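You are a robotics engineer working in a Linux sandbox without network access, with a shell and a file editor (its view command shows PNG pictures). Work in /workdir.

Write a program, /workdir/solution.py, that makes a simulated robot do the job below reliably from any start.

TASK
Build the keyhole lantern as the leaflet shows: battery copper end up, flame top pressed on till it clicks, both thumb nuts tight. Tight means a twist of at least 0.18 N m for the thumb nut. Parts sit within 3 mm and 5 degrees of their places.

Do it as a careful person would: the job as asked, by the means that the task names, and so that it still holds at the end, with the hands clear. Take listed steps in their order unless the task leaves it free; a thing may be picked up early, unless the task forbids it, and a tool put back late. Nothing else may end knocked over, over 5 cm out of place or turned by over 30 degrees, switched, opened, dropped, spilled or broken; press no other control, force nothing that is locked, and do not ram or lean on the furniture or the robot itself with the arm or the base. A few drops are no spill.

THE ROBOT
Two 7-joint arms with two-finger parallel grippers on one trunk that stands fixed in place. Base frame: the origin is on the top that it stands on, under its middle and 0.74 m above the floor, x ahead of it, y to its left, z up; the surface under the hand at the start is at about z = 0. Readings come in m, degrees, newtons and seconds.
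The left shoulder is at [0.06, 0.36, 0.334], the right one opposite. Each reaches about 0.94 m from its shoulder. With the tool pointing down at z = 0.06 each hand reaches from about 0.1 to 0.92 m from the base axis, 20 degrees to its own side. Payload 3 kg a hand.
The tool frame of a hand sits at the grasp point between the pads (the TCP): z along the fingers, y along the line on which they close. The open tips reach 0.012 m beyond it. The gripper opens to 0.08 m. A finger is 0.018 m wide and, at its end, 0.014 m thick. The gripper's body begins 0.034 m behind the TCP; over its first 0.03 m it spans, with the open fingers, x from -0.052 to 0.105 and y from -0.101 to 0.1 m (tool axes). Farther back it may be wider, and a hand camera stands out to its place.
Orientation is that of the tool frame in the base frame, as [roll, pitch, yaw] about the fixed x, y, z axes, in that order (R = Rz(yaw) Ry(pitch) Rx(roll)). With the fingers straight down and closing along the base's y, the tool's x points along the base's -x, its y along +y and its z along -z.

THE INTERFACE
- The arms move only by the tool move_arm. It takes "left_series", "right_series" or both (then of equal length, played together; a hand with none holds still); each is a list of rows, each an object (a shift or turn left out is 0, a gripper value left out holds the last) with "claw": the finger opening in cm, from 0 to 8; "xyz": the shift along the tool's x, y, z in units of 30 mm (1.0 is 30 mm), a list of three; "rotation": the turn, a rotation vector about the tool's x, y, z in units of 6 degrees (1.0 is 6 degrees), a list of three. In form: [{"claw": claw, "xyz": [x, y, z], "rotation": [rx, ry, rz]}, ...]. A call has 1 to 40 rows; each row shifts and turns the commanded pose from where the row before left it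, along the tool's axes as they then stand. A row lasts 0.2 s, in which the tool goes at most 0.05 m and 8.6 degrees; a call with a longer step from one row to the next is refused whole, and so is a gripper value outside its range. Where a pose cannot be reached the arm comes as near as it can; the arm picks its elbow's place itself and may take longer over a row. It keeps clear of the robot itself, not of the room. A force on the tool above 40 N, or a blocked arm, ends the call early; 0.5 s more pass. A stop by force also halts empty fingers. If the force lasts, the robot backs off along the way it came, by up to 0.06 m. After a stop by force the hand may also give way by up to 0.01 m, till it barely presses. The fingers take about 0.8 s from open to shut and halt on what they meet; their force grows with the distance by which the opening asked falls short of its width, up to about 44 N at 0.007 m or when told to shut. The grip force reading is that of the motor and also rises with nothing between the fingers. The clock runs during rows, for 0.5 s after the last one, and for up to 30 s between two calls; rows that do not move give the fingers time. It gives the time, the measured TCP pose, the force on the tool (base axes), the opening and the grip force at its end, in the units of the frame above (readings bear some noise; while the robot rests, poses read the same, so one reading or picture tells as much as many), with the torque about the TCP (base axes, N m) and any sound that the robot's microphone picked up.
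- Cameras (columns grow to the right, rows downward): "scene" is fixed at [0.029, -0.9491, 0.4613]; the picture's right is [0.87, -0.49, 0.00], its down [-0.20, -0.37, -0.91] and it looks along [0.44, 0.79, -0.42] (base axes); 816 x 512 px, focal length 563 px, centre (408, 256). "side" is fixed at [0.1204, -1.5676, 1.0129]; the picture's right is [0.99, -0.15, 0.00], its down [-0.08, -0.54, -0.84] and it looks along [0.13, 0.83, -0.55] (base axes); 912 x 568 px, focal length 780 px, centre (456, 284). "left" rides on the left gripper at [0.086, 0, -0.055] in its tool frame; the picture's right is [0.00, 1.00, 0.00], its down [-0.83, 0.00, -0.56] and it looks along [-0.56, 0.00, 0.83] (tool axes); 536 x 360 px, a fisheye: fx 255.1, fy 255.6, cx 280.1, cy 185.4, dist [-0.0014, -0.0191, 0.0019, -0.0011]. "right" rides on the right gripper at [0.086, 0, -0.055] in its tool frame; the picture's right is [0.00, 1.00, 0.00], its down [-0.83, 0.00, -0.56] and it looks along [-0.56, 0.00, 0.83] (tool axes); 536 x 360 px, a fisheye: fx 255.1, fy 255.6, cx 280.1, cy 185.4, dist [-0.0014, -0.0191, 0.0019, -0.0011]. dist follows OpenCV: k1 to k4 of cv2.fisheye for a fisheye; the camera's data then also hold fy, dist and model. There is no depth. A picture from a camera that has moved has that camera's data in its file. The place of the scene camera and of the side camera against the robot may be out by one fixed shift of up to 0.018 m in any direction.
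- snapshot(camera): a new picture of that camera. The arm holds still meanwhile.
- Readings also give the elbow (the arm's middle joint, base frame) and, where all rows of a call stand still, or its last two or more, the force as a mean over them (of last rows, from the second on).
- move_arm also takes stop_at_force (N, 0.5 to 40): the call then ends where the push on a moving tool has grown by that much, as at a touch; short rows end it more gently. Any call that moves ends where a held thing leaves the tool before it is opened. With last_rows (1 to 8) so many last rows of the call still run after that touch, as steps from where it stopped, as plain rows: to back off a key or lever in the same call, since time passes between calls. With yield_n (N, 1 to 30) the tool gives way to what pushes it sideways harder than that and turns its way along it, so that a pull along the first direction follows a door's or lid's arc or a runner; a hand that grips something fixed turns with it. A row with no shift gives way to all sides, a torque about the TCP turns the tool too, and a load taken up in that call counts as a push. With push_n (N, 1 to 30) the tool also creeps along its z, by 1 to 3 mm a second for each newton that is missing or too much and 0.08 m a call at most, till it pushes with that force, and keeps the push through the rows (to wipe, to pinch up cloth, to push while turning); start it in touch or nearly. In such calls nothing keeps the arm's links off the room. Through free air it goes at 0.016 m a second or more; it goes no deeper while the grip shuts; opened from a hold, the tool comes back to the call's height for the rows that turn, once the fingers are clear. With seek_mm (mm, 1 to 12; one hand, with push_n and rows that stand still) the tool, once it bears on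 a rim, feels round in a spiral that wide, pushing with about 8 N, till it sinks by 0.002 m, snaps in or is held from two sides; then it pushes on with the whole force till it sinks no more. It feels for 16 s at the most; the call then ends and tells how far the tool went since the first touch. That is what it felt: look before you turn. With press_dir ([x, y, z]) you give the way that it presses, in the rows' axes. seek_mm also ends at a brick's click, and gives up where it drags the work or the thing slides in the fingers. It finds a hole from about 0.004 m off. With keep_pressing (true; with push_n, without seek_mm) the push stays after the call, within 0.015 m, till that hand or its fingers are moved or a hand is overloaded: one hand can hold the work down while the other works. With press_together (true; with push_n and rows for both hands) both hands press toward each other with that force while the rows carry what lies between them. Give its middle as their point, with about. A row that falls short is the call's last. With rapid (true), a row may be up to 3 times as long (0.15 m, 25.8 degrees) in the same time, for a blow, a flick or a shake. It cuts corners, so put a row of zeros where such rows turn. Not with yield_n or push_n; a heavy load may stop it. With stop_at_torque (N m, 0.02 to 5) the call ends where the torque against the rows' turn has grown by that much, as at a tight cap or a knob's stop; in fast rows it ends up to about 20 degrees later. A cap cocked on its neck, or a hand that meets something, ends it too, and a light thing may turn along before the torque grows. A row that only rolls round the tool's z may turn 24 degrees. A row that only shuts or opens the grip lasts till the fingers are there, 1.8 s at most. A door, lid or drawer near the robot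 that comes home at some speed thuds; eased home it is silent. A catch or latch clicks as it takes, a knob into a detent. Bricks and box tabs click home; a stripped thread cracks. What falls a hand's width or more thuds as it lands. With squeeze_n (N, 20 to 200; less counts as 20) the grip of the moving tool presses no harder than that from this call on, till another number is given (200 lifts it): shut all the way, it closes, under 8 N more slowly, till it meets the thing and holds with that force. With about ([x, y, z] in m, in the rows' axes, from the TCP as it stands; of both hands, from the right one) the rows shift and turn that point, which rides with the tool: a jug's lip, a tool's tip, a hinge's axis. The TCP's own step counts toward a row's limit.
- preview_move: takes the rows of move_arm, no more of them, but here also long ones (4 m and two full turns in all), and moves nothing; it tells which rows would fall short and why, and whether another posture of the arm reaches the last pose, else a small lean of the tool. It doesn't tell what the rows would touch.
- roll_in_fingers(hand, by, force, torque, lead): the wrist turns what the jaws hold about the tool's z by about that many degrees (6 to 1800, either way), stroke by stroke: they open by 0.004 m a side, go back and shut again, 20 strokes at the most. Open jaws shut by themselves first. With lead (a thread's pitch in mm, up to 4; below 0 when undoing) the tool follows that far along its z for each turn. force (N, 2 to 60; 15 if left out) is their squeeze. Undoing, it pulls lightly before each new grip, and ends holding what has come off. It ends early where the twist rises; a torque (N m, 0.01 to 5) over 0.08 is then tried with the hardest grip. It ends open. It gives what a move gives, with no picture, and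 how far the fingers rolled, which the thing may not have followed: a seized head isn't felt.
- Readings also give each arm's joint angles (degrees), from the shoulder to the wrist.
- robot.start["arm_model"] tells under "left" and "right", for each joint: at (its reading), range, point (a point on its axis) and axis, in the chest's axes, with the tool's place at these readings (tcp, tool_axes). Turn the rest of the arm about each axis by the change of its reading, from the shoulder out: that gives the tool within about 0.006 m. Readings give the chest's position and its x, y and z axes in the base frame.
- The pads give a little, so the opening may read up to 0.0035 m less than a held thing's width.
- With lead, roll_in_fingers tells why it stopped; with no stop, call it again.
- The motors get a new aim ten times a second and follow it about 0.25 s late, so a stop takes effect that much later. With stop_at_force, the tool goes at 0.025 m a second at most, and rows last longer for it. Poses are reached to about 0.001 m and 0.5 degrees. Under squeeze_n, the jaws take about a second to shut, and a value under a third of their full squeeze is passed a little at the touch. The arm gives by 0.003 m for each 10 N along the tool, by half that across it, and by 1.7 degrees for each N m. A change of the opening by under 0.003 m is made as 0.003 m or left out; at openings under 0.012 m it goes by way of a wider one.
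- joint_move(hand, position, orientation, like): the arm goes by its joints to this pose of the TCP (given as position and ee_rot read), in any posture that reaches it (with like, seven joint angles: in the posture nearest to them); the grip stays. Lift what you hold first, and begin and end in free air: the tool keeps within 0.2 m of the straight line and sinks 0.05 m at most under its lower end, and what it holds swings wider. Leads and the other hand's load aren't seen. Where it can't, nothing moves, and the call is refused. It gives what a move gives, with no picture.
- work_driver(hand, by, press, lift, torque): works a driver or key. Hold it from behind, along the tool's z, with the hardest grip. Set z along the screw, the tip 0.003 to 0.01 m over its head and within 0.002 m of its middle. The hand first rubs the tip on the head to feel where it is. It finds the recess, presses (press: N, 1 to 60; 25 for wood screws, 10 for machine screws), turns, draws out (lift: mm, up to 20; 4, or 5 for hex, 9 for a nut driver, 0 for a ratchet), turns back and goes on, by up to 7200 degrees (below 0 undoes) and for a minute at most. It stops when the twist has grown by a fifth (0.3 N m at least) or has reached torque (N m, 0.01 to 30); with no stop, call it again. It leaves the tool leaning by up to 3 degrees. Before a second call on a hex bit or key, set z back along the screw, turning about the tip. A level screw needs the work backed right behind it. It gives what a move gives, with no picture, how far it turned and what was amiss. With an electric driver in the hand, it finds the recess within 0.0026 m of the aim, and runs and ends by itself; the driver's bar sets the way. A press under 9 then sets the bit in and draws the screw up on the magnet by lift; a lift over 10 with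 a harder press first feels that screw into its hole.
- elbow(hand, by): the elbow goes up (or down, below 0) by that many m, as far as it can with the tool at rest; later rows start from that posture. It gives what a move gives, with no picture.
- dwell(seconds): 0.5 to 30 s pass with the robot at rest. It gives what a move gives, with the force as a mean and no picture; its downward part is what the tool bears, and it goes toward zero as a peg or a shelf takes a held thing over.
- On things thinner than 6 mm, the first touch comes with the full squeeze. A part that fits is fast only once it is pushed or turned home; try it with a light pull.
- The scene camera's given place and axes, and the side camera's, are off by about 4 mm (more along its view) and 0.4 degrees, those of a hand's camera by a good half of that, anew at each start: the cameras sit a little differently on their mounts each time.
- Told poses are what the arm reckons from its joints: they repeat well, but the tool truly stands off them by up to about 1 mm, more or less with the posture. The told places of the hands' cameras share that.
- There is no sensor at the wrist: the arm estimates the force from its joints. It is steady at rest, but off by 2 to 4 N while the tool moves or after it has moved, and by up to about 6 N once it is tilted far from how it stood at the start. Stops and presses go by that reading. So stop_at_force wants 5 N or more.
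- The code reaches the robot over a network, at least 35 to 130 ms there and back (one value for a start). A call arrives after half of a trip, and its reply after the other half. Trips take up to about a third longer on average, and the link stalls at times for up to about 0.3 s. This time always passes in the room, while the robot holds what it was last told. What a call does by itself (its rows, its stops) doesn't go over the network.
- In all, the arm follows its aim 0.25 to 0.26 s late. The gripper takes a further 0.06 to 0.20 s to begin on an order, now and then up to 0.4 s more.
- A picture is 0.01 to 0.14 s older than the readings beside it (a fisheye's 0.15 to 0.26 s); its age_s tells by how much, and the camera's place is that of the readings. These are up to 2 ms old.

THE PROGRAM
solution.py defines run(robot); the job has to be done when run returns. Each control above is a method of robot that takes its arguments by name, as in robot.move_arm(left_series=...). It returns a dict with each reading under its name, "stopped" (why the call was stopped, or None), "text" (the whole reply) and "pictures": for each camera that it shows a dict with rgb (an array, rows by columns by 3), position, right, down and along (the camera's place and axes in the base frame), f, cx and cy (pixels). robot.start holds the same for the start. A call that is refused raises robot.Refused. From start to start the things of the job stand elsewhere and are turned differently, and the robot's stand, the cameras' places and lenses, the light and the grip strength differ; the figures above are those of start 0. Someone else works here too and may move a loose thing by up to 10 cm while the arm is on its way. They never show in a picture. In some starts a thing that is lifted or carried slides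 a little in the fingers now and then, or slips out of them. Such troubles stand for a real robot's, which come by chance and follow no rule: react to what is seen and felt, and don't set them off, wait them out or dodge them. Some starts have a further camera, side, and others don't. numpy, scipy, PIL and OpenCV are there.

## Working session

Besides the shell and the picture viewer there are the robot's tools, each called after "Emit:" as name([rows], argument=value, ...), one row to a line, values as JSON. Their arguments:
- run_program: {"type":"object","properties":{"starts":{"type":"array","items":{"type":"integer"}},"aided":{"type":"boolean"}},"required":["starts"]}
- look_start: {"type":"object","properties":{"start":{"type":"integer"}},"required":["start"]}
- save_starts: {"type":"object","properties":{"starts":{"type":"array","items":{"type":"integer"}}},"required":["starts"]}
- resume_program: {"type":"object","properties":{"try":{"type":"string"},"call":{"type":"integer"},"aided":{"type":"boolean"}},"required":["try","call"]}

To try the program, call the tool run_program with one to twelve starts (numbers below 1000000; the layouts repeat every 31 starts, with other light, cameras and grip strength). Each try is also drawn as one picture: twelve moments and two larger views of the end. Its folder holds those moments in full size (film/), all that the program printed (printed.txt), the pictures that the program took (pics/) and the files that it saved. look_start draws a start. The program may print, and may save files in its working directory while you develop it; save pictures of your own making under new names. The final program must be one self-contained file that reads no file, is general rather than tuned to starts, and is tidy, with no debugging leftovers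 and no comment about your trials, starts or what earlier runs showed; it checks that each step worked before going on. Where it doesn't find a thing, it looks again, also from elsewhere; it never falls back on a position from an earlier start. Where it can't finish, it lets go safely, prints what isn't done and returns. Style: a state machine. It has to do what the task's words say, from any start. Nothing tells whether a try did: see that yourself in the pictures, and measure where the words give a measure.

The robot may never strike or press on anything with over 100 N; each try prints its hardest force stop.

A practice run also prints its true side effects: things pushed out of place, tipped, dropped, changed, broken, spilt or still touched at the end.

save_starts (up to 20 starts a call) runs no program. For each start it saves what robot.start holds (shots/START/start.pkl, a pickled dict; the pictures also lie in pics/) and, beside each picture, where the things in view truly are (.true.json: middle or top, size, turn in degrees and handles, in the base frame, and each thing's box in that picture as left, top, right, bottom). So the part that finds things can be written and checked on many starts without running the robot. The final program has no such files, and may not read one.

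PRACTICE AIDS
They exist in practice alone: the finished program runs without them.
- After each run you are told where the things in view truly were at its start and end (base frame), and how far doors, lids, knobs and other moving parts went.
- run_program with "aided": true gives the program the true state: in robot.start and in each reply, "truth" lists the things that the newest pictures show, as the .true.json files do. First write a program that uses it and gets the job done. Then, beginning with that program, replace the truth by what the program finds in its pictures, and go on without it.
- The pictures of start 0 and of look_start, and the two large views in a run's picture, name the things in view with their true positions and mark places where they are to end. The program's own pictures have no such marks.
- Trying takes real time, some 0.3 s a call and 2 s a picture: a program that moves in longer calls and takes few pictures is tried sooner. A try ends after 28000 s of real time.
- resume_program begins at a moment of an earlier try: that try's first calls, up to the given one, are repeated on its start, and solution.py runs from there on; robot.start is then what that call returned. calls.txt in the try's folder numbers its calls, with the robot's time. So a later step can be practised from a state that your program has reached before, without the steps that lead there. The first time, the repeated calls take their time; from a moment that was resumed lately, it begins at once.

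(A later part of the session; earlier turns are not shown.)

```bash
cd /workdir && cat src/60_planning.py dev/dbg.py
```

```text
# ---------------------------------------------------------------- ways for the arms

CRUISE = 0.24       # how high the lowest point of hand and load travels
STEEPEST = 61.0     # how far the fingers may lean from the upright
SHY = 22.0          # how many millimetres the arms keep from the robot of their own accord
TRUNK = (Thing(Shape(drum(22 + 2 * SHY, (60, 1000))), shift(0.015) @ turn('y', -13)),
         Thing(Shape(*(drum(132 + 2 * SHY, (0, 300), x=60, y=side * 360) for side in SIDES)), np.eye(4)))


def crowding(gap, comfort):
    """A cost that is 1 at the comfortable gap and grows fast below it."""
    return (comfort / np.maximum(gap, 1e-5)) ** 2


@dataclass
class Visit:
    """A way down to a tool pose: from a gate high up, along the fingers to a knee, and from there straight down."""
    gate: np.ndarray
    knee: np.ndarray
    tool: np.ndarray
    twist: float = 0.0      # how far the hand turns to either side when it is there
    posture: np.ndarray = None
    cost: float = np.inf

    @classmethod
    def to(cls, tool, load, straight, twist=0.0):
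        knee = raised(tool, straight)
        rise = max(CRUISE - transform(knee, np.vstack([load, [0, 0, 0.012]]))[:, 2].min(), 0.0)
        return cls(shift(*-tool[:2, 2] * min(rise, 0.15), rise) @ knee, knee, tool, twist)

    @property
    def stages(self):
        return [self.gate, self.knee, self.tool, *(self.tool @ turn('z', side * self.twist) for side in SIDES if self.twist)]


class Room:
    """What one arm has to keep clear of, with the other in a given posture."""

    def __init__(self, world, arm, other, other_posture):
        self.arm, self.chain = arm, arm.chain
        self.fixtures = [world.stand, *TRUNK, *world.walls]
        self.cloud = np.vstack([-UP, *(thing.points() for thing in world.things[1:])])
        self.tree = cKDTree(self.cloud)
        self.other_balls = other.chain.balls(other_posture)[0], other.chain.ball_radii + SHY * MM

    def wide_gaps(self, joints, tools, points):
        """For each posture, the room that the arm and the tool's points have from the fixtures and the robot."""
        links, balls, radii = self.chain.ball_links, self.chain.balls(joints), self.chain.ball_radii
        moving, trunk = (links >= 3) & (links < 7), links <= 2
        centres = np.concatenate([balls[:, moving], points @ tools[:, :3, :3].transpose(0, 2, 1) + tools[:, None, :3, 3]], axis=1)
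        sizes = np.concatenate([radii[moving], np.zeros(len(points))])
        outer = np.concatenate([links[moving] == 6, np.ones(len(points), bool)])
        gaps = np.min([fixture.gap(centres.reshape(-1, 3)) for fixture in self.fixtures], axis=0).reshape(len(tools), -1)
        others, other_radii = self.other_balls
        gaps = np.minimum(gaps, (np.linalg.norm(centres[:, :, None] - others, axis=-1) - other_radii).min(axis=-1))
        own = np.linalg.norm(centres[:, outer, None] - balls[:, None, trunk], axis=-1) - radii[trunk]
        gaps[:, outer] = np.minimum(gaps[:, outer], own.min(axis=-1))
        arm = np.minimum(self.tree.query(balls[:, moving], distance_upper_bound=0.2)[0], balls[:, moving, 2]) - radii[moving]
        return np.minimum((gaps - sizes).min(axis=1), arm.min(axis=1))

    def hand_cost(self, tool, opening):
        """How crowded the fingers and the rest of the hand are by the things on the bench."""
        hand = hand_shape(opening)
        points = transform(inverse(tool), self.cloud[self.cloud[:, 2] > tool[2, 3] - 0.04])
        points = points[hand.bounds.gap(points) < 0.02]
        gaps = np.array([solid.gap(points).min(initial=0.05) for solid in hand.solids])
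        height = transform(tool, hand.hull[hand.hull[:, 2] < -0.03])[:, 2].min()
        return crowding(gaps[:FINGER_SOLIDS].min(), 3 * MM) + crowding(min(gaps[FINGER_SOLIDS:].min(), height), 5 * MM)

    def best_visit(self, visits, opening, load, limit=np.inf):
        """The least crowded of the visits, with its posture and cost filled in."""
        hull = hand_shape(opening).hull
        joints, reached = self.chain.postures(np.array([visit.gate for visit in visits]))
        gates, costs = joints, np.zeros(len(visits))
        for tools in np.array([visit.stages for visit in visits]).swapaxes(0, 1):
            joints, there = self.chain.solve(tools, joints, rounds=7)
            reached &= there
            costs = np.maximum(costs, crowding(self.wide_gaps(joints, tools, hull), 20 * MM) + crowding(self.chain.slack(joints), 10.0))
        reached &= [not self.arm.is_barred(visit.tool) for visit in visits]
        best = replace(visits[0], cost=np.inf)
        for index in np.argsort(costs):
            if reached[index] and costs[index] < min(best.cost, limit):
                visit = visits[index]
                cost = costs[index] + self.hand_cost(visit.tool, opening)
                if cost < min(best.cost, limit) and lean(visit.tool) < 175:
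                    cost = max(cost, *(costs[index] + self.hand_cost(raised(visit.tool, up), opening) for up in (0.02, 0.04, 0.06)))
                    swept = np.vstack([transform(tool, np.vstack([load, hull])) for tool in glide(visit.knee, visit.gate, 0.02)])
                    cost += crowding(self.tree.query(swept, distance_upper_bound=0.1)[0].min(), 10 * MM)
                if cost < min(best.cost, limit):
                    best = replace(visit, posture=gates[index], cost=cost)
        return best

    def route_cost(self, postures, points):
        joints = np.vstack([np.linspace(before, after, 2 + int(np.abs(after - before).max() / 4))
                            for before, after in zip(postures, postures[1:])])
        tools = self.chain.tools(joints)
        swept = np.vstack([transform(tool, points) for tool in tools])
        low = min(self.tree.query(swept, distance_upper_bound=0.1)[0].min(), swept[:, 2].min() - 0.1)
        effort = np.abs(np.diff(postures, axis=0)).max(axis=1).sum() / 200 + 0.3 * len(postures)
        return effort + crowding(low, 30 * MM) + crowding(self.wide_gaps(joints, tools, points).min(), 30 * MM)

    def legs(self, start, end):
        """The joints' way from start to end, cut up till the tool keeps near a straight line on each leg."""
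        places = self.chain.tools(np.linspace(start, end, 9))[:, :3, 3]
        bulge = np.linalg.norm(places - np.linspace(places[0], places[-1], 9), axis=1).max()
        if bulge < 0.09 and places[:, 2].min() > min(places[0, 2], places[-1, 2]) - 0.025:
            return [end]
        return self.legs(start, (start + end) / 2) + self.legs((start + end) / 2, end)

    def route(self, start, end, points):
        """The postures by which the arm gets from start to end through free air."""
        ends = np.array([start, end])
        lifted, _ = self.chain.solve(raised(self.chain.tools(ends), 0.12), ends)
        hubs = [shift(x, y * self.arm.outward, 0.48) @ hand_down(0) for x, y in ((0.34, 0.1), (0.33, 0.4))]
        hubs, _ = self.chain.postures(np.array(hubs))
        hubs[:, 6] = ends[:, 6].mean()
        options = [[start, *via, end] for via in ([], lifted[:1], lifted[1:], lifted, hubs[:1], hubs[1:])]
        options += [[start, lifted[0], hub, lifted[1], end] for hub in hubs]
        costs = []
        for option in options:
            costs.append(self.route_cost(np.array(option), points))
            if costs[-1] < 3:
                break
        dbg('   route', np.round(costs, 1))
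        if min(costs) > 100:
            raise Trouble('no free way for the arm')
        postures = options[np.argmin(costs)]
        return [leg for pair in zip(postures, postures[1:]) for leg in self.legs(*pair)]


# ---------------------------------------------------------------- how to take a part to its place

@dataclass
class Plan:
    arm: Arm
    part: Thing
    reach: np.ndarray   # the tool's pose in the part's frame, before the fingers close
    grip: np.ndarray    # the part's pose in the tool's frame, once they have closed
    pick: Visit
    goal: Step          # its step, or a stop on the bench on the way there
    seat: np.ndarray
    cost: float
    place: Visit = None
    origin: np.ndarray = None   # where the part was taken up
    misses: int = 0             # how often it has not gone in, or not got tight
    thread: float = 0.0         # millimetres that it has yet to be screwed down
    mended: bool = False        # whether it has had a second go at its seat
    returning: bool = False     # whether it is on its way back to its origin


def open_for(kind, margin):
    return min(OPEN, (kind.width + 2 * margin) * MM)


def grasps(part):
    """For each way to hold the part, upright ones first: its cost, its roll, and the tool poses with their grips."""
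    kind, twins = part.kind, part.kind.twins(part.pose)
    slants = sorted(itertools.product(range(-135, 136, 15), kind.rolls), key=lambda slant: np.hypot(slant[0], 4 * slant[1]))
    for (pitch, roll), (rank, (x, z)), facing in itertools.product(slants, enumerate(kind.holds), kind.facings):
        hold, options = kind.hold(x, z, facing, pitch), []
        for twin in twins:
            tool = twin @ hold
            if abs(tool[2, 1]) < 0.12 and lean(tool) > 180 - STEEPEST:
                tool = raised(tool, max(tool[2, 3] - 12 * MM, 1.5 * MM) - tip_height(tool))
                options.append((tool @ turn('x', roll), inverse(tool) @ twin))
        if options:
            yield (pitch / 20) ** 2 + (roll / 5) ** 2 + rank, turn('x', roll), options


def placing(room, kind, grip, seat, goal, limit=np.inf):
    """The best visit for bringing a part in the given grip to its seat."""
    load = transform(grip, kind.shape.hull)
    tools = [twin @ inverse(grip) for twin in kind.twins(seat)]
    short = goal.short(tools[0])
    if goal.twist:
        tools = [tool for tool in tools if lean(tool) > 172 and abs(tool[:3, 1] @ seat[:3, 1]) > 0.99]
    straight = (goal.depth + goal.hover) * MM + 0.02 - short
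    steepest = 32 if goal.depth and kind.stands else STEEPEST
    visits = [Visit.to(raised(tool, short), load, straight, goal.twist) for tool in tools if lean(tool) > 180 - steepest]
    return room.best_visit(visits, open_for(kind, 4), load, limit) if visits else Visit(None, None, None)


def cheapest_plan(rooms, part, goal, seat, limit):
    """The best plan under the limit for taking the part to the seat; with no goal, only for taking it up."""
    best = None
    for (awkward, roll, options), room in itertools.product(grasps(part), rooms):
        if awkward > limit or np.linalg.norm(part.pose[:3, 3] - room.chain.shoulder) > 0.92:
            continue
        tool, grip = options[0]
        load = transform(grip, part.kind.shape.hull)
        visits = [Visit.to(option, load, max(0.06, tool[2, 3] + 0.03)) for option, _ in options]
        pick = room.best_visit(visits, open_for(part.kind, 6), load, limit - awkward)
        cost = awkward + pick.cost
        grip = next(grip for tool, grip in options if tool is pick.tool)
        if goal and cost < limit:
            cost += placing(room, part.kind, grip, seat, goal, limit - cost).cost
        if cost < limit:
            best, limit = Plan(room.arm, part, inverse(grip) @ roll, grip, pick, goal, seat, cost), cost
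    return best


class Planner:
    """Chooses the next part to move, the arm for it and the grasp."""

    LIMIT = 60.0        # no plan may cost more
    DETOUR = 8.0        # the cost of standing a part on a clear spot on its way

    def __init__(self, world, arms):
        self.world, self.arms = world, arms

    def rooms(self, world):
        return [Room(world, arm, other, other.berth_posture) for arm, other in (self.arms, self.arms[::-1])]

    def clear_spots(self, part):
        """The few places on the bench, in easy reach, with most room around them."""
        others = np.vstack([thing.points() for thing in [*self.world.things, self.world.walls[1]] if thing is not part])
        spots = np.array(list(itertools.product(np.arange(0.18, 0.6, 0.02), np.arange(-0.58, 0.59, 0.02))))
        reach = np.min([np.linalg.norm(spots - arm.chain.shoulder[:2], axis=1) for arm in self.arms], axis=0)
        spots = spots[(reach > 0.32) & [self.world.on_bench(shift(*spot), 0.1) for spot in spots]]
        room = cKDTree(others[:, :2]).query(spots)[0] - np.linalg.norm(part.shape.bounds.half[:2])
        room = np.minimum(room, 0.11) - 0.03 * np.linalg.norm(spots - part.pose[:2, 3], axis=1)
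        chosen = []
        for spot in spots[np.argsort(-room)][:np.count_nonzero(room > 0)]:
            if len(chosen) < 3 and all(np.linalg.norm(spot - other) > 0.06 for other in chosen):
                chosen.append(spot)
        return [shift(*spot) for spot in chosen]

    def detour(self, rooms, part, limit):
        """The best plan for standing the part on a clear spot."""
        best = None
        for spot in self.clear_spots(part) if part.kind.stands and limit > 0 else []:
            if plan := cheapest_plan(rooms, part, Step(part.kind.name, part.kind, None, 0), spot, limit):
                best, limit = plan, plan.cost - 1.5
        return best

    def rescue(self, rooms, step):
        """A plan for moving out a part that the step would shut in, if there is one."""
        ahead = copy(self.world)
        ahead.built = {**self.world.built, step: Thing(step.kind.shape, self.world.seat(step))}
        later = self.rooms(ahead)
        for part in self.world.loose:
            if part.kind.holds and part.kind is not step.kind and distance(part.pose, ahead.base.pose) < 0.25:
                if cheapest_plan(later, part, None, None, 3.0):
                    continue
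                now = cheapest_plan(rooms, part, None, None, self.LIMIT)
                if now and not cheapest_plan(later, part, None, None, now.cost + 3) and (plan := self.detour(rooms, part, now.cost + 10)):
                    return plan
        return None

    def next_plan(self, step):
        rooms = self.rooms(self.world)
        if plan := self.rescue(rooms, step):
            return plan
        best, limit = None, self.LIMIT
        parts = [thing for thing in self.world.loose if thing.kind is step.kind]
        for part in parts:
            if plan := cheapest_plan(rooms, part, step, self.world.seat(step), limit):
                best, limit = plan, plan.cost - 0.5
        for part in parts:
            if plan := self.detour(rooms, part, limit - self.DETOUR):
                best, limit = plan, plan.cost + self.DETOUR
        return best


import time as _time
_LOG = {'file': None, 'link': None, 'calls': 0, 't0': _time.time()}
def show(T): return f"({T[0,3]*1000:.1f},{T[1,3]*1000:.1f},{T[2,3]*1000:.1f}) yaw {heading(T[:3,0]):.1f} lean {lean(T):.1f}"
def tw(T): t = twist_between(np.eye(4), T); return np.round(np.r_[t[:3] * 1000, np.degrees(t[3:])], 2)
np.set_printoptions(suppress=True, linewidth=200)
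def dbg(*a):
    if _LOG['file'] is None: _LOG['file'] = open('log.txt', 'w')
    print(f"[{_LOG['calls']} {_LOG['link'].readings['time_s'] if _LOG['link'] else 0:.0f}s]", *a, file=_LOG['file'], flush=True)
_call = Link.call
def _counted(self, control, **kw):
    _LOG['link'] = self
    reply = _call(self, control, **kw); _LOG['calls'] += 1
    if control == 'preview_move' and 'fall short' in reply['text']: dbg('   preview:', reply['text'][:250])
    if reply.get('stopped'): dbg('   stopped:', reply['stopped'][:110])
    extra = [l for l in reply['text'].split('\n') if control != 'snapshot' and not l.startswith(('time_s', 'left_', 'right_', 'chest', 'stop', 'left joints', 'right joints', 'every row'))]
    if extra and control != 'preview_move': dbg('   said:', control, ' | '.join(extra)[:400])
    if reply.get('truth'): _LOG['truth'] = reply['truth']
    return reply
Link.call = _counted

def truth_of(part):
    T = _LOG.get('truth')
    if not T: return ''
    T = T['things'] if isinstance(T, dict) and 'things' in T else T
    try:
        c = transform(part.pose, part.shape.bounds.centre)
        ts = [t for t in T if part.kind.name.split()[-1] in t['name']]
        t = min(ts, key=lambda t: np.linalg.norm(np.array(t['centre']) - c))
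        return f"TRUE-est {np.round((np.array(t['centre']) - c) * 1000, 1)} yaw {t['yaw'] - heading(part.pose[:3, 0]):.1f} tilt {t['tilt']} z {t['foot_top_z']}"
    except Exception as e:
        return f'(no truth {type(e).__name__})'
def probe(b):
    if not _LOG.get('truth'): return ''
    view = b.plan.arm.look()
    return truth_of(Thing(b.plan.part.shape, view.tool @ b.plan.grip, b.plan.part.kind))

import pickle as _pickle
_DUMP = {'records': [], 'pending': None, 'builder': None}
_init = Builder.__init__
def _remember(self, robot):
    _init(self, robot); _DUMP['builder'] = self
Builder.__init__ = _remember
_look = Arm.look
def _looked(self):
    _flush()
    view = _look(self)
    _DUMP['pending'] = dict(call=_LOG['calls'], side=self.side, tool=view.tool, opening=self.opening, told=view.told, joints=self.joints, truth=_LOG.get('truth'), state=_LOG.get('state'), view=view)
    return view
Arm.look = _looked
def _flush():
    rec, b = _DUMP['pending'], _DUMP['builder']
    if rec is None: return
    _DUMP['pending'] = None
    view = rec.pop('view')
    rec.update(mount=view.camera.mount, drift=view.drift, tint=view.camera.bench_tint, things=[(id(t), t.kind.name, t.pose.copy()) for t in [b.world.bench, *b.world.things[1:]] if t])
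    if b.plan: rec.update(part=(id(b.plan.part), b.plan.part.kind.name, b.plan.part.pose.copy()), grip=b.plan.grip, goal=b.plan.goal.name)
    _DUMP['records'].append(rec)
    _pickle.dump(_DUMP['records'], open('looks.pkl', 'wb'))
_call2 = Link.call
def _flushed(self, control, **kw):
    _flush()
    return _call2(self, control, **kw)
Link.call = _flushed
_dbg = dbg
def dbg(*a):
    if a and isinstance(a[0], str) and a[0] in State.__members__: _LOG['state'] = a[0]
    _dbg(*a)
    if a and isinstance(a[0], str) and a[0] in State.__members__: _checkpoint(a[0])

import io as _io, zlib as _zlib
def _named(b):
    names = {('class', k): v for k, v in globals().items() if isinstance(v, type) and k in 'Thing Camera Chain Arm World Planner Plan Visit Step Shape Solid Link'.split()}
    for kind in (BENCH, BASE, RACK, *LOOSE_KINDS): names['kind', kind.name] = kind; names['shape', kind.name] = kind.shape
    for step in b.steps: names['step', step.name] = step
    names['link',] = b.link; names['stand',] = b.world.stand; names['steps',] = b.steps
    for arm in b.arms: names['chain', arm.side] = arm.chain
    return names
def _checkpoint(state):
    b = _DUMP['builder']; ids = {id(v): k for k, v in _named(b).items()}
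    class P(_pickle.Pickler):
        def persistent_id(self, o): return ('none',) if isinstance(o, View) else ('class', o.__name__) if isinstance(o, type) and o is globals().get(o.__name__) and o.__module__ == Thing.__module__ else ids.get(id(o))
    f = _io.BytesIO(); P(f).dump(b.__dict__)
    with open('states.pkl', 'ab') as out: _pickle.dump((_LOG['calls'], b.link.readings['time_s'], state, _zlib.compress(f.getvalue())), out)
def _restore(robot, calls, blob):
    b = Builder(robot); names = _named(b)
    class U(_pickle.Unpickler):
        def persistent_load(self, k): return globals()[k[1]] if k[0] == 'class' else names.get(k)
    fresh = dict(b.__dict__)
    b.__dict__.update(U(_io.BytesIO(_zlib.decompress(blob))).load())
    for old, new in zip([*fresh['arms'], fresh['world'], fresh['planner']], [*b.arms, b.world, b.planner]): new.__dict__ = {**old.__dict__, **new.__dict__}
    b.views = []; _LOG['calls'] = calls; _LOG['link'] = b.link
    return b
```

```bash
cd /workdir && cat src/30_vision.py src/35_search.py
```

```text
# ---------------------------------------------------------------- pictures

# Each colour as log(red / green), log(blue / green) and log(green), against the bench top: means, then spreads.
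COLOURS = {
    'amber': ((0.58, -0.65, -0.2), (0.2, 0.45, 0.7)),
    'black': ((0.05, -0.03, -1.0), (0.1, 0.1, 0.4)),
    'brass': ((0.29, -0.6, 0.1), (0.08, 0.28, 0.7)),
    'copper': ((0.45, -0.35, -0.1), (0.14, 0.25, 0.7)),
    'dark wood': ((0.45, -0.24, -0.7), (0.09, 0.1, 0.5)),
    'grey wood': ((0.28, -0.15, -0.2), (0.05, 0.07, 0.55)),
    'pale wood': ((0.28, -0.24, 0.1), (0.055, 0.1, 0.6)),
    'red': ((0.71, 0.0, -0.3), (0.15, 0.08, 0.5)),
    'red wood': ((0.41, -0.1, -0.15), (0.08, 0.07, 0.45)),
    'steel': ((0.12, 0.12, 0.45), (0.045, 0.065, 0.6)),
    'tan wood': ((0.35, -0.23, 0.1), (0.065, 0.08, 0.5)),
    'wax': ((0.16, -0.04, 0.3), (0.05, 0.07, 0.6)),
}


def tint(rgb):
    red, green, blue = np.moveaxis(np.log(np.maximum(rgb, 0) + 4), -1, 0)
    return np.stack([red - green, blue - green, green], axis=-1)


def likeness(tints, colour):
    mean, deviation = np.array(COLOURS[colour], np.float32)
    return 1 / (1 + (np.square((tints - mean) / deviation).sum(axis=-1) / 6) ** 3)


def told_pose(picture):
    axes = np.array([picture['right'], picture['down'], picture['along']], float).T
    return pose(picture['position'], Rotation.from_matrix(axes).as_matrix())


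class Camera:
    """What is learnt of a camera: where it truly sits against its told place, and how it shows the bench top."""

    def __init__(self):
        self.mount = np.eye(4)
        self.bench_tint = np.zeros(3, np.float32)

    def align(self, views):
        """Finds the mount from where the pictures show the fingers."""
        found = []
        for offset in itertools.product((-2, 0, 2), (-2, 0, 2), (-4, 0, 4)):
            self.mount = np.eye(4)
            unknown = Unknown(self, 'mount', MOUNTING)
            unknown.move(np.array([*offset, 0, 0, 0]) * MM)
            fit([], views, [], [unknown], (6, 3, 2), fingers=True)
            found.append((sum(edge_support(view.hand, [view], []) for view in views), self.mount))
        self.mount = max(found, key=lambda pair: pair[0])[1]

    def balance(self, views):
        spots = np.array(list(itertools.product(np.arange(0.1, 0.5, 0.01), np.arange(-0.5, 0.5, 0.01), [0.0])))
        tints = np.vstack([tint(view.sample(view.rgb, view.project(spots[view.sees(spots, [])]))) for view in views])
        self.bench_tint = np.median(tints[tints[:, 0] < np.percentile(tints[:, 0], 50)], axis=0)


class View:
    """One picture, with what is needed to find edges and colours in it."""

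    def __init__(self, picture, camera, tool=None, opening=OPEN):
        self.told = told_pose(picture)
        self.camera = camera
        self.tool = tool
        self.hand = None if tool is None else Thing(jaws_shape(round(opening, 4)), tool)
        self.drift = np.eye(4)
        self.focal = np.array([picture['f'], picture.get('fy', picture['f'])])
        self.centre = np.array([picture['cx'], picture['cy']])
        self.lens = np.array(picture['dist']) if picture.get('model') == 'fisheye' else None
        self.rgb = np.asarray(picture['rgb'], np.float32)
        mixing = np.array([[0.35, 0.45, 0.2], [0.8, -0.8, 0.0], [0.25, 0.25, -0.5]], np.float32)
        self.smooth = cv2.GaussianBlur(self.rgb @ mixing.T, (0, 0), 0.7)
        self.slopes = [cv2.Scharr(self.smooth, -1, dx, 1 - dx, scale=1 / 32) for dx in (1, 0)]
        self.light = cv2.GaussianBlur(self.smooth[..., 0], (0, 0), 2.0)
        self.grain = float(np.median(np.linalg.norm(self.slopes[0], axis=2)[self.light > 15]))

    @property
    def pose(self):
        return self.told @ self.camera.mount @ self.drift

    def project(self, points):
        local = transform(inverse(self.pose), points)
        if self.lens is None:
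            return local[..., :2] / np.maximum(local[..., 2:], 1e-6) * self.focal + self.centre
        radius = np.hypot(local[..., 0], local[..., 1]) + 1e-12
        angle = np.arctan2(radius, local[..., 2])
        bent = angle * np.polyval([*self.lens[::-1], 1.0], np.minimum(angle, 1.5) ** 2)
        return local[..., :2] * (bent / radius)[..., None] * self.focal + self.centre

    def inside(self, pixels, border=4):
        height, width = self.light.shape
        within = np.all((pixels > border) & (pixels < [width - border, height - border]), axis=-1)
        if self.lens is not None:
            within &= np.linalg.norm((pixels - self.centre) / self.focal, axis=-1) < LENS_CIRCLE
        return within

    def sees(self, points, things, own=None):
        """Which of the points lie in the picture and are hidden neither by the things nor by the hand."""
        eye = self.pose[:3, 3]
        seen = self.inside(self.project(points))
        for thing in [*things, self.hand]:
            if thing is not None and seen.any():
                grown = -0.25 * MM if thing is own else 1.0 * MM if thing is self.hand else 0.0
                seen[seen] = ~thing.hides(eye, points[seen], grown)
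        return seen

    @staticmethod
    def sample(image, pixels, how=cv2.INTER_LINEAR):
        flat = pixels.reshape(-1, 2).astype(np.float32)
        padded = np.pad(flat, ((0, -len(flat) % 512), (0, 0))).reshape(-1, 512, 2)
        values = cv2.remap(image, padded, None, how, borderMode=cv2.BORDER_REPLICATE)
        return values.reshape(-1, *image.shape[2:])[:len(flat)].reshape(*pixels.shape[:-1], *image.shape[2:])

    def contrast(self, pixels, normals):
        """How plainly an edge runs through the pixels, square to the normals; 1 is just plain."""
        across, down = (self.sample(slope, pixels, cv2.INTER_CUBIC) for slope in self.slopes)
        step = np.linalg.norm(across * normals[..., :1] + down * normals[..., 1:], axis=-1)
        slant = np.linalg.norm(down * normals[..., :1] - across * normals[..., 1:], axis=-1)
        return np.sqrt(np.maximum(step ** 2 - slant ** 2, 0))

    def tints(self, pixels):
        return tint(self.sample(self.rgb, pixels)) - self.camera.bench_tint

    def plain(self, pixels):
        return 1.5 * self.grain + 0.015 * self.sample(self.light, pixels)


# ---------------------------------------------------------------- fitting shapes to edges

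class Trace:
    """The edges of one thing in one view, each with the picture's edges that lie near it."""

    def __init__(self, thing, view, scene, reach):
        self.thing, self.view = thing, view
        eye = view.pose[:3, 3]
        outline = thing.shape.outline(transform(inverse(thing.pose), eye))
        points = transform(thing.pose, outline[:, :3])
        tangents = outline[:, 3:] @ thing.pose[:3, :3].T
        others = [other for other in scene if other is not thing]
        self.shown = view.sees(points, [thing, *others], own=thing)
        self.shown &= np.abs((unit(points - eye) * tangents).sum(axis=1)) < 0.975
        self.local = outline[self.shown, :3]
        if not len(self):
            return
        self.pixels = view.project(points[self.shown])
        along = unit(view.project(points[self.shown] + MM * tangents[self.shown]) - self.pixels)
        self.normals = along[:, ::-1] * [1, -1]
        steps = np.arange(-reach - 1, reach + 1.1, 0.5)
        line = self.pixels[:, None] + steps[None, :, None] * self.normals[:, None]
        profile = np.mean([view.contrast(line + side * along[:, None], self.normals[:, None])
                           for side in (-1, 0, 1)], axis=0) / view.plain(self.pixels)[:, None]
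        before, peak, after = profile[:, :-2], profile[:, 1:-1], profile[:, 2:]
        bend = np.minimum(before - 2 * peak + after, -1e-6)
        self.places = steps[1:-1] + np.clip(0.25 * (before - after) / bend, -0.25, 0.25)
        self.strengths = np.where((peak >= before) & (peak > after) & (peak > 0.7), peak, 0)

    def __len__(self):
        return len(self.local)

    def misses(self, width):
        """Each point's distance in pixels from its likeliest edge, and the trust that edge earns."""
        points = transform(self.thing.pose, self.local)
        moved = ((self.view.project(points) - self.pixels) * self.normals).sum(axis=1)
        apart = self.places - moved[:, None]
        best = np.argmax(self.strengths ** 0.7 * np.exp(-0.5 * (apart / width) ** 2), axis=1)
        rows = np.arange(len(best))
        strength = self.strengths[rows, best] ** 2
        return apart[rows, best], strength / (strength + 2.0)

    def leverage(self, frame):
        """Pixels that each point moves across its edge for a twist of the thing in the given frame."""
        points = transform(self.thing.pose, self.local)
        here = self.view.project(points)
        slope = np.stack([((self.view.project(points + 1e-5 * axis) - here) * self.normals).sum(axis=1) / 1e-5
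                          for axis in frame[:3, :3].T], axis=1)
        return np.hstack([slope, np.cross(transform(inverse(frame), points), slope)])


def spread(millimetres, degrees):
    """How far a pose may be off: along and about its three axes."""
    return np.concatenate([np.ones(3) * millimetres * MM, np.radians(np.ones(3) * degrees)])


MOUNTING = spread((1.2, 1.2, 2.4), 0.25)


@dataclass
class Unknown:
    """A pose to be fitted: an attribute of its owner, free by `spread` in the axes of `frame`."""
    owner: object
    attribute: str
    spread: np.ndarray
    frame: np.ndarray = field(default_factory=lambda: np.eye(4))

    def __post_init__(self):
        self.start = getattr(self.owner, self.attribute).copy()
        self.twist = np.zeros(6)

    def move(self, step):
        self.twist = self.twist + step
        setattr(self.owner, self.attribute, nudged(self.start @ self.frame, self.twist) @ inverse(self.frame))

    def leverage(self, trace):
        if self.owner is trace.thing:
            return trace.leverage(trace.thing.pose @ self.frame)
        if self.owner is trace.view or self.owner is trace.view.camera:
            return -trace.leverage(trace.view.pose)
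        return np.zeros((len(trace), 6))


def fit(things, views, scene, unknowns, reaches=(6, 3, 2), fingers=False):
    """Moves the unknowns till the edges of the things, and of the fingers if asked, lie on the pictures' edges."""
    stiffness = np.concatenate([unknown.spread for unknown in unknowns]) ** -2
    for reach in reaches:
        traces = [trace for view in views for thing in [*things, *[view.hand] * fingers]
                  if len(trace := Trace(thing, view, scene, reach))]
        if not traces:
            return
        levers = np.vstack([np.hstack([unknown.leverage(trace) for unknown in unknowns]) for trace in traces])
        for width in reach * np.array([0.8, 0.6, 0.45, 0.4]):
            misses, trust = np.hstack([trace.misses(width) for trace in traces])
            weights = trust / (1 + (misses / (0.6 * width)) ** 2) ** 2
            twists = np.concatenate([unknown.twist for unknown in unknowns])
            step = np.linalg.solve(levers.T @ (levers * weights[:, None]) + np.diag(stiffness),
                                   levers.T @ (weights * misses) - stiffness * twists)
            for unknown, part in zip(unknowns, step.reshape(-1, 6)):
                unknown.move(part)


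def edge_support(thing, views, scene):
    """The share of the thing's edges in view that the pictures bear out; less where little of it is in view."""
    traces = [trace for view in views if len(trace := Trace(thing, view, scene, 2))]
    if not traces:
        return 0.0
    misses, trust = np.hstack([trace.misses(1.0) for trace in traces])
    enough = min(0.15 * len(views), 0.8) * len(thing.shape.edges)
    return float(np.sum(trust * np.exp(-0.5 * (misses / 0.8) ** 2)) / max(len(trust), enough))


def grip_support(part, view, scene):
    """Like edge_support, with each edge counting by how far it would move if the part slid between the pads."""
    trace = Trace(part, view, scene, 2)
    if not len(trace):
        return 0.0
    misses, trust = trace.misses(1.0)
    weights = np.linalg.norm(trace.leverage(view.tool)[:, [0, 2, 4]] * [1, 1, 20], axis=1)
    return float(np.average(trust * np.exp(-0.5 * misses ** 2), weights=weights))


def seen_grip(shape, grip, view, scene):
    """How a held part lies in the fingers: as it did, unless the view plainly shows it slid down or swivelled."""
    pads = view.tool[:3, 1]
    frame = pose(view.tool[:3, 3], unit(np.array([np.cross(pads, UP), pads, UP - pads * pads[2]])).T)
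    hold = inverse(frame) @ view.tool @ grip
    sliding = [(0, spread((0.1, 0.03, 2), 0.03), 0.08)]
    swivelling = [(tilt, spread((0.3, 0.03, 2), (0.03, 1, 0.03)), 0.2) for tilt in (0, -3, 3, -6, 6, -10, 10)]
    found = [(grip_support(Thing(shape, view.tool @ grip), view, scene), grip)]
    for down, (tilt, freedom, doubt) in itertools.product(range(-3, 19, 3), sliding + swivelling):
        part = Thing(shape, frame @ shift(z=-down * MM) @ turn('y', tilt) @ hold)
        fit([part], [view], scene, [Unknown(part, 'pose', freedom, inverse(hold))], (5, 3, 2))
        change = np.abs(twist_between(frame, part.pose @ inverse(hold))) / spread((25, 25, 200), 100)
        found.append((grip_support(part, view, scene) - doubt - change.sum(), inverse(view.tool) @ part.pose))
    dbg('   held', round(found[0][0], 2), *[f'{s:.2f} {tw(inverse(frame) @ view.tool @ g @ inverse(hold))[::2]}' for s, g in sorted(found[1:], key=lambda p: -p[0])[:1]])
    return max(found, key=lambda pair: pair[0])[1]


def colour_support(thing, views, scene):
    """How well the pictures show the thing's colours where they should be."""
    local, names = thing.shape.paint
    points, scores = transform(thing.pose, local), []
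    seen = [view.sees(points, [thing, *(other for other in scene if other is not thing)], own=thing) for view in views]
    for name in set(names):
        tints = np.vstack([view.tints(view.project(points[shown & (names == name)]))
                           for view, shown in zip(views, seen) if (shown & (names == name)).any()] or [np.zeros((0, 3))])
        if len(tints):
            scores.append(likeness(tints, name).mean())
    return float(np.mean(scores)) if scores else 0.0


# ---------------------------------------------------------------- finding things anywhere on the bench

class Overhead:
    """The views laid over level planes, where an edge or a colour adds up only at its true height."""

    CELL, STEP, DIRECTIONS = 2.5 * MM, 4 * MM, 12

    def __init__(self, views):
        self.views = views
        self.xs, self.ys = np.arange(-32, 288) * self.CELL, np.arange(-288, 288) * self.CELL
        self.edges = {}

    def blend(self, level, measure):
        """The mean over the views of a measure of their pixels at one height; views from straight above count most."""
        coarse = [axis.reshape(-1, 4).mean(axis=1) for axis in (self.xs, self.ys)]
        points = np.stack(np.meshgrid(*coarse, indexing='ij'), axis=-1)
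        points = np.dstack([points, np.full(points.shape[:2], level * self.STEP)])
        total, weights = 0, 1e-3
        for view in self.views:
            weight = view.sees(points, []) * np.maximum(unit(view.pose[:3, 3] - points)[..., 2], 0) ** 4
            weight, pixels = (cv2.resize(array.astype(np.float32), None, fx=4, fy=4) for array in (weight, view.project(points)))
            total, weights = total + weight * measure(view, pixels), weights + weight
        return total / weights

    @staticmethod
    def doubled_slopes(view, pixels):
        """Each cell's edge as a complex number: twice the angle across it, and its plainness up to 1."""
        flat = view.sample(view.smooth, pixels)
        along_x, along_y = (cv2.Scharr(flat, -1, dy, 1 - dy, scale=1 / 32) for dy in (0, 1))
        doubled = np.square(along_x + 1j * along_y).sum(axis=2)
        return doubled / (np.abs(doubled) + (2 * view.grain + 0.03 * flat[..., 0]) ** 2)

    def response(self, level, cue):
        """How well each cell shows a colour, given by name, or an edge, given by the number of its direction."""
        if isinstance(cue, str):
            return self.blend(level, lambda view, pixels: likeness(view.tints(pixels), cue))
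        if level not in self.edges:
            self.edges[level] = self.blend(level, self.doubled_slopes)
        along = -np.exp(-2j * np.pi * cue / self.DIRECTIONS)
        return cv2.dilate(np.maximum((self.edges[level] * along).real, 0).astype(np.float32), np.ones((2, 2), np.uint8))

    @staticmethod
    def top_view(thing):
        """A few of the level edges, and of the coloured points, that show from straight above."""
        eye = np.array([0.001, 0.002, 50.0])
        outline = thing.shape.outline(transform(inverse(thing.pose), eye))
        points, tangents = transform(thing.pose, outline[:, :3]), outline[:, 3:] @ thing.pose[:3, :3].T
        shown = ~thing.hides(eye, points + UP * MM, 0.1 * MM) | ~thing.hides(eye, points + 4 * UP * MM, 0.1 * MM)
        shown &= (np.abs(tangents[:, 2]) < 0.8) & (points[:, 2] < 0.16)
        edges = list(zip(points[shown], np.arctan2(tangents[shown, 1], tangents[shown, 0])))
        local, names = thing.shape.paint
        points = transform(thing.pose, local)
        shown = ~thing.hides(eye, points + UP * MM, 0.1 * MM)
        colours = list(zip(points[shown], names[shown].tolist()))
        return [[cues[i] for i in np.unique(np.linspace(0, len(cues), count, endpoint=False).astype(int))] if cues else []
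                for cues, count in ((edges, 70), (colours, 25))]

    def places(self, thing, yaws, count, allowed):
        """The likeliest poses of a thing that rests as it does now, but shifted from the origin and turned."""
        edges, colours = self.top_view(thing)
        responses = {}

        def mean(cues, spin):
            total = np.zeros((len(self.xs), len(self.ys)), np.float32)
            for point, cue in cues:
                if not isinstance(cue, str):
                    cue = round((cue + np.radians(heading(spin[:3, 0]))) / np.pi * self.DIRECTIONS) % self.DIRECTIONS
                key = round(point[2] / self.STEP), cue
                if key not in responses:
                    responses[key] = self.response(*key)
                offsets = np.round(transform(spin, point)[:2] / self.CELL).astype(int)
                here, there = (tuple(slice(max(n, 0), min(n, 0) or None) for n in sign * offsets) for sign in (-1, 1))
                total[here] += responses[key][there]
            return total / len(cues) if cues else 1.0

        best, best_yaw = np.zeros((2, len(self.xs), len(self.ys)), np.float32)
        for yaw in yaws:
            score = mean(edges, turn('z', yaw)) * mean(colours, turn('z', yaw))
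            best_yaw[score > best] = yaw
            best = np.maximum(best, score)
        peaks = np.argwhere((best == ndimage.maximum_filter(best, 9)) & (best > 0.02))
        peaks = sorted(peaks, key=lambda peak: -best[tuple(peak)])
        poses = (shift(self.xs[row], self.ys[column]) @ turn('z', best_yaw[row, column]) @ thing.pose for row, column in peaks)
        return list(itertools.islice(filter(allowed, poses), count))
```

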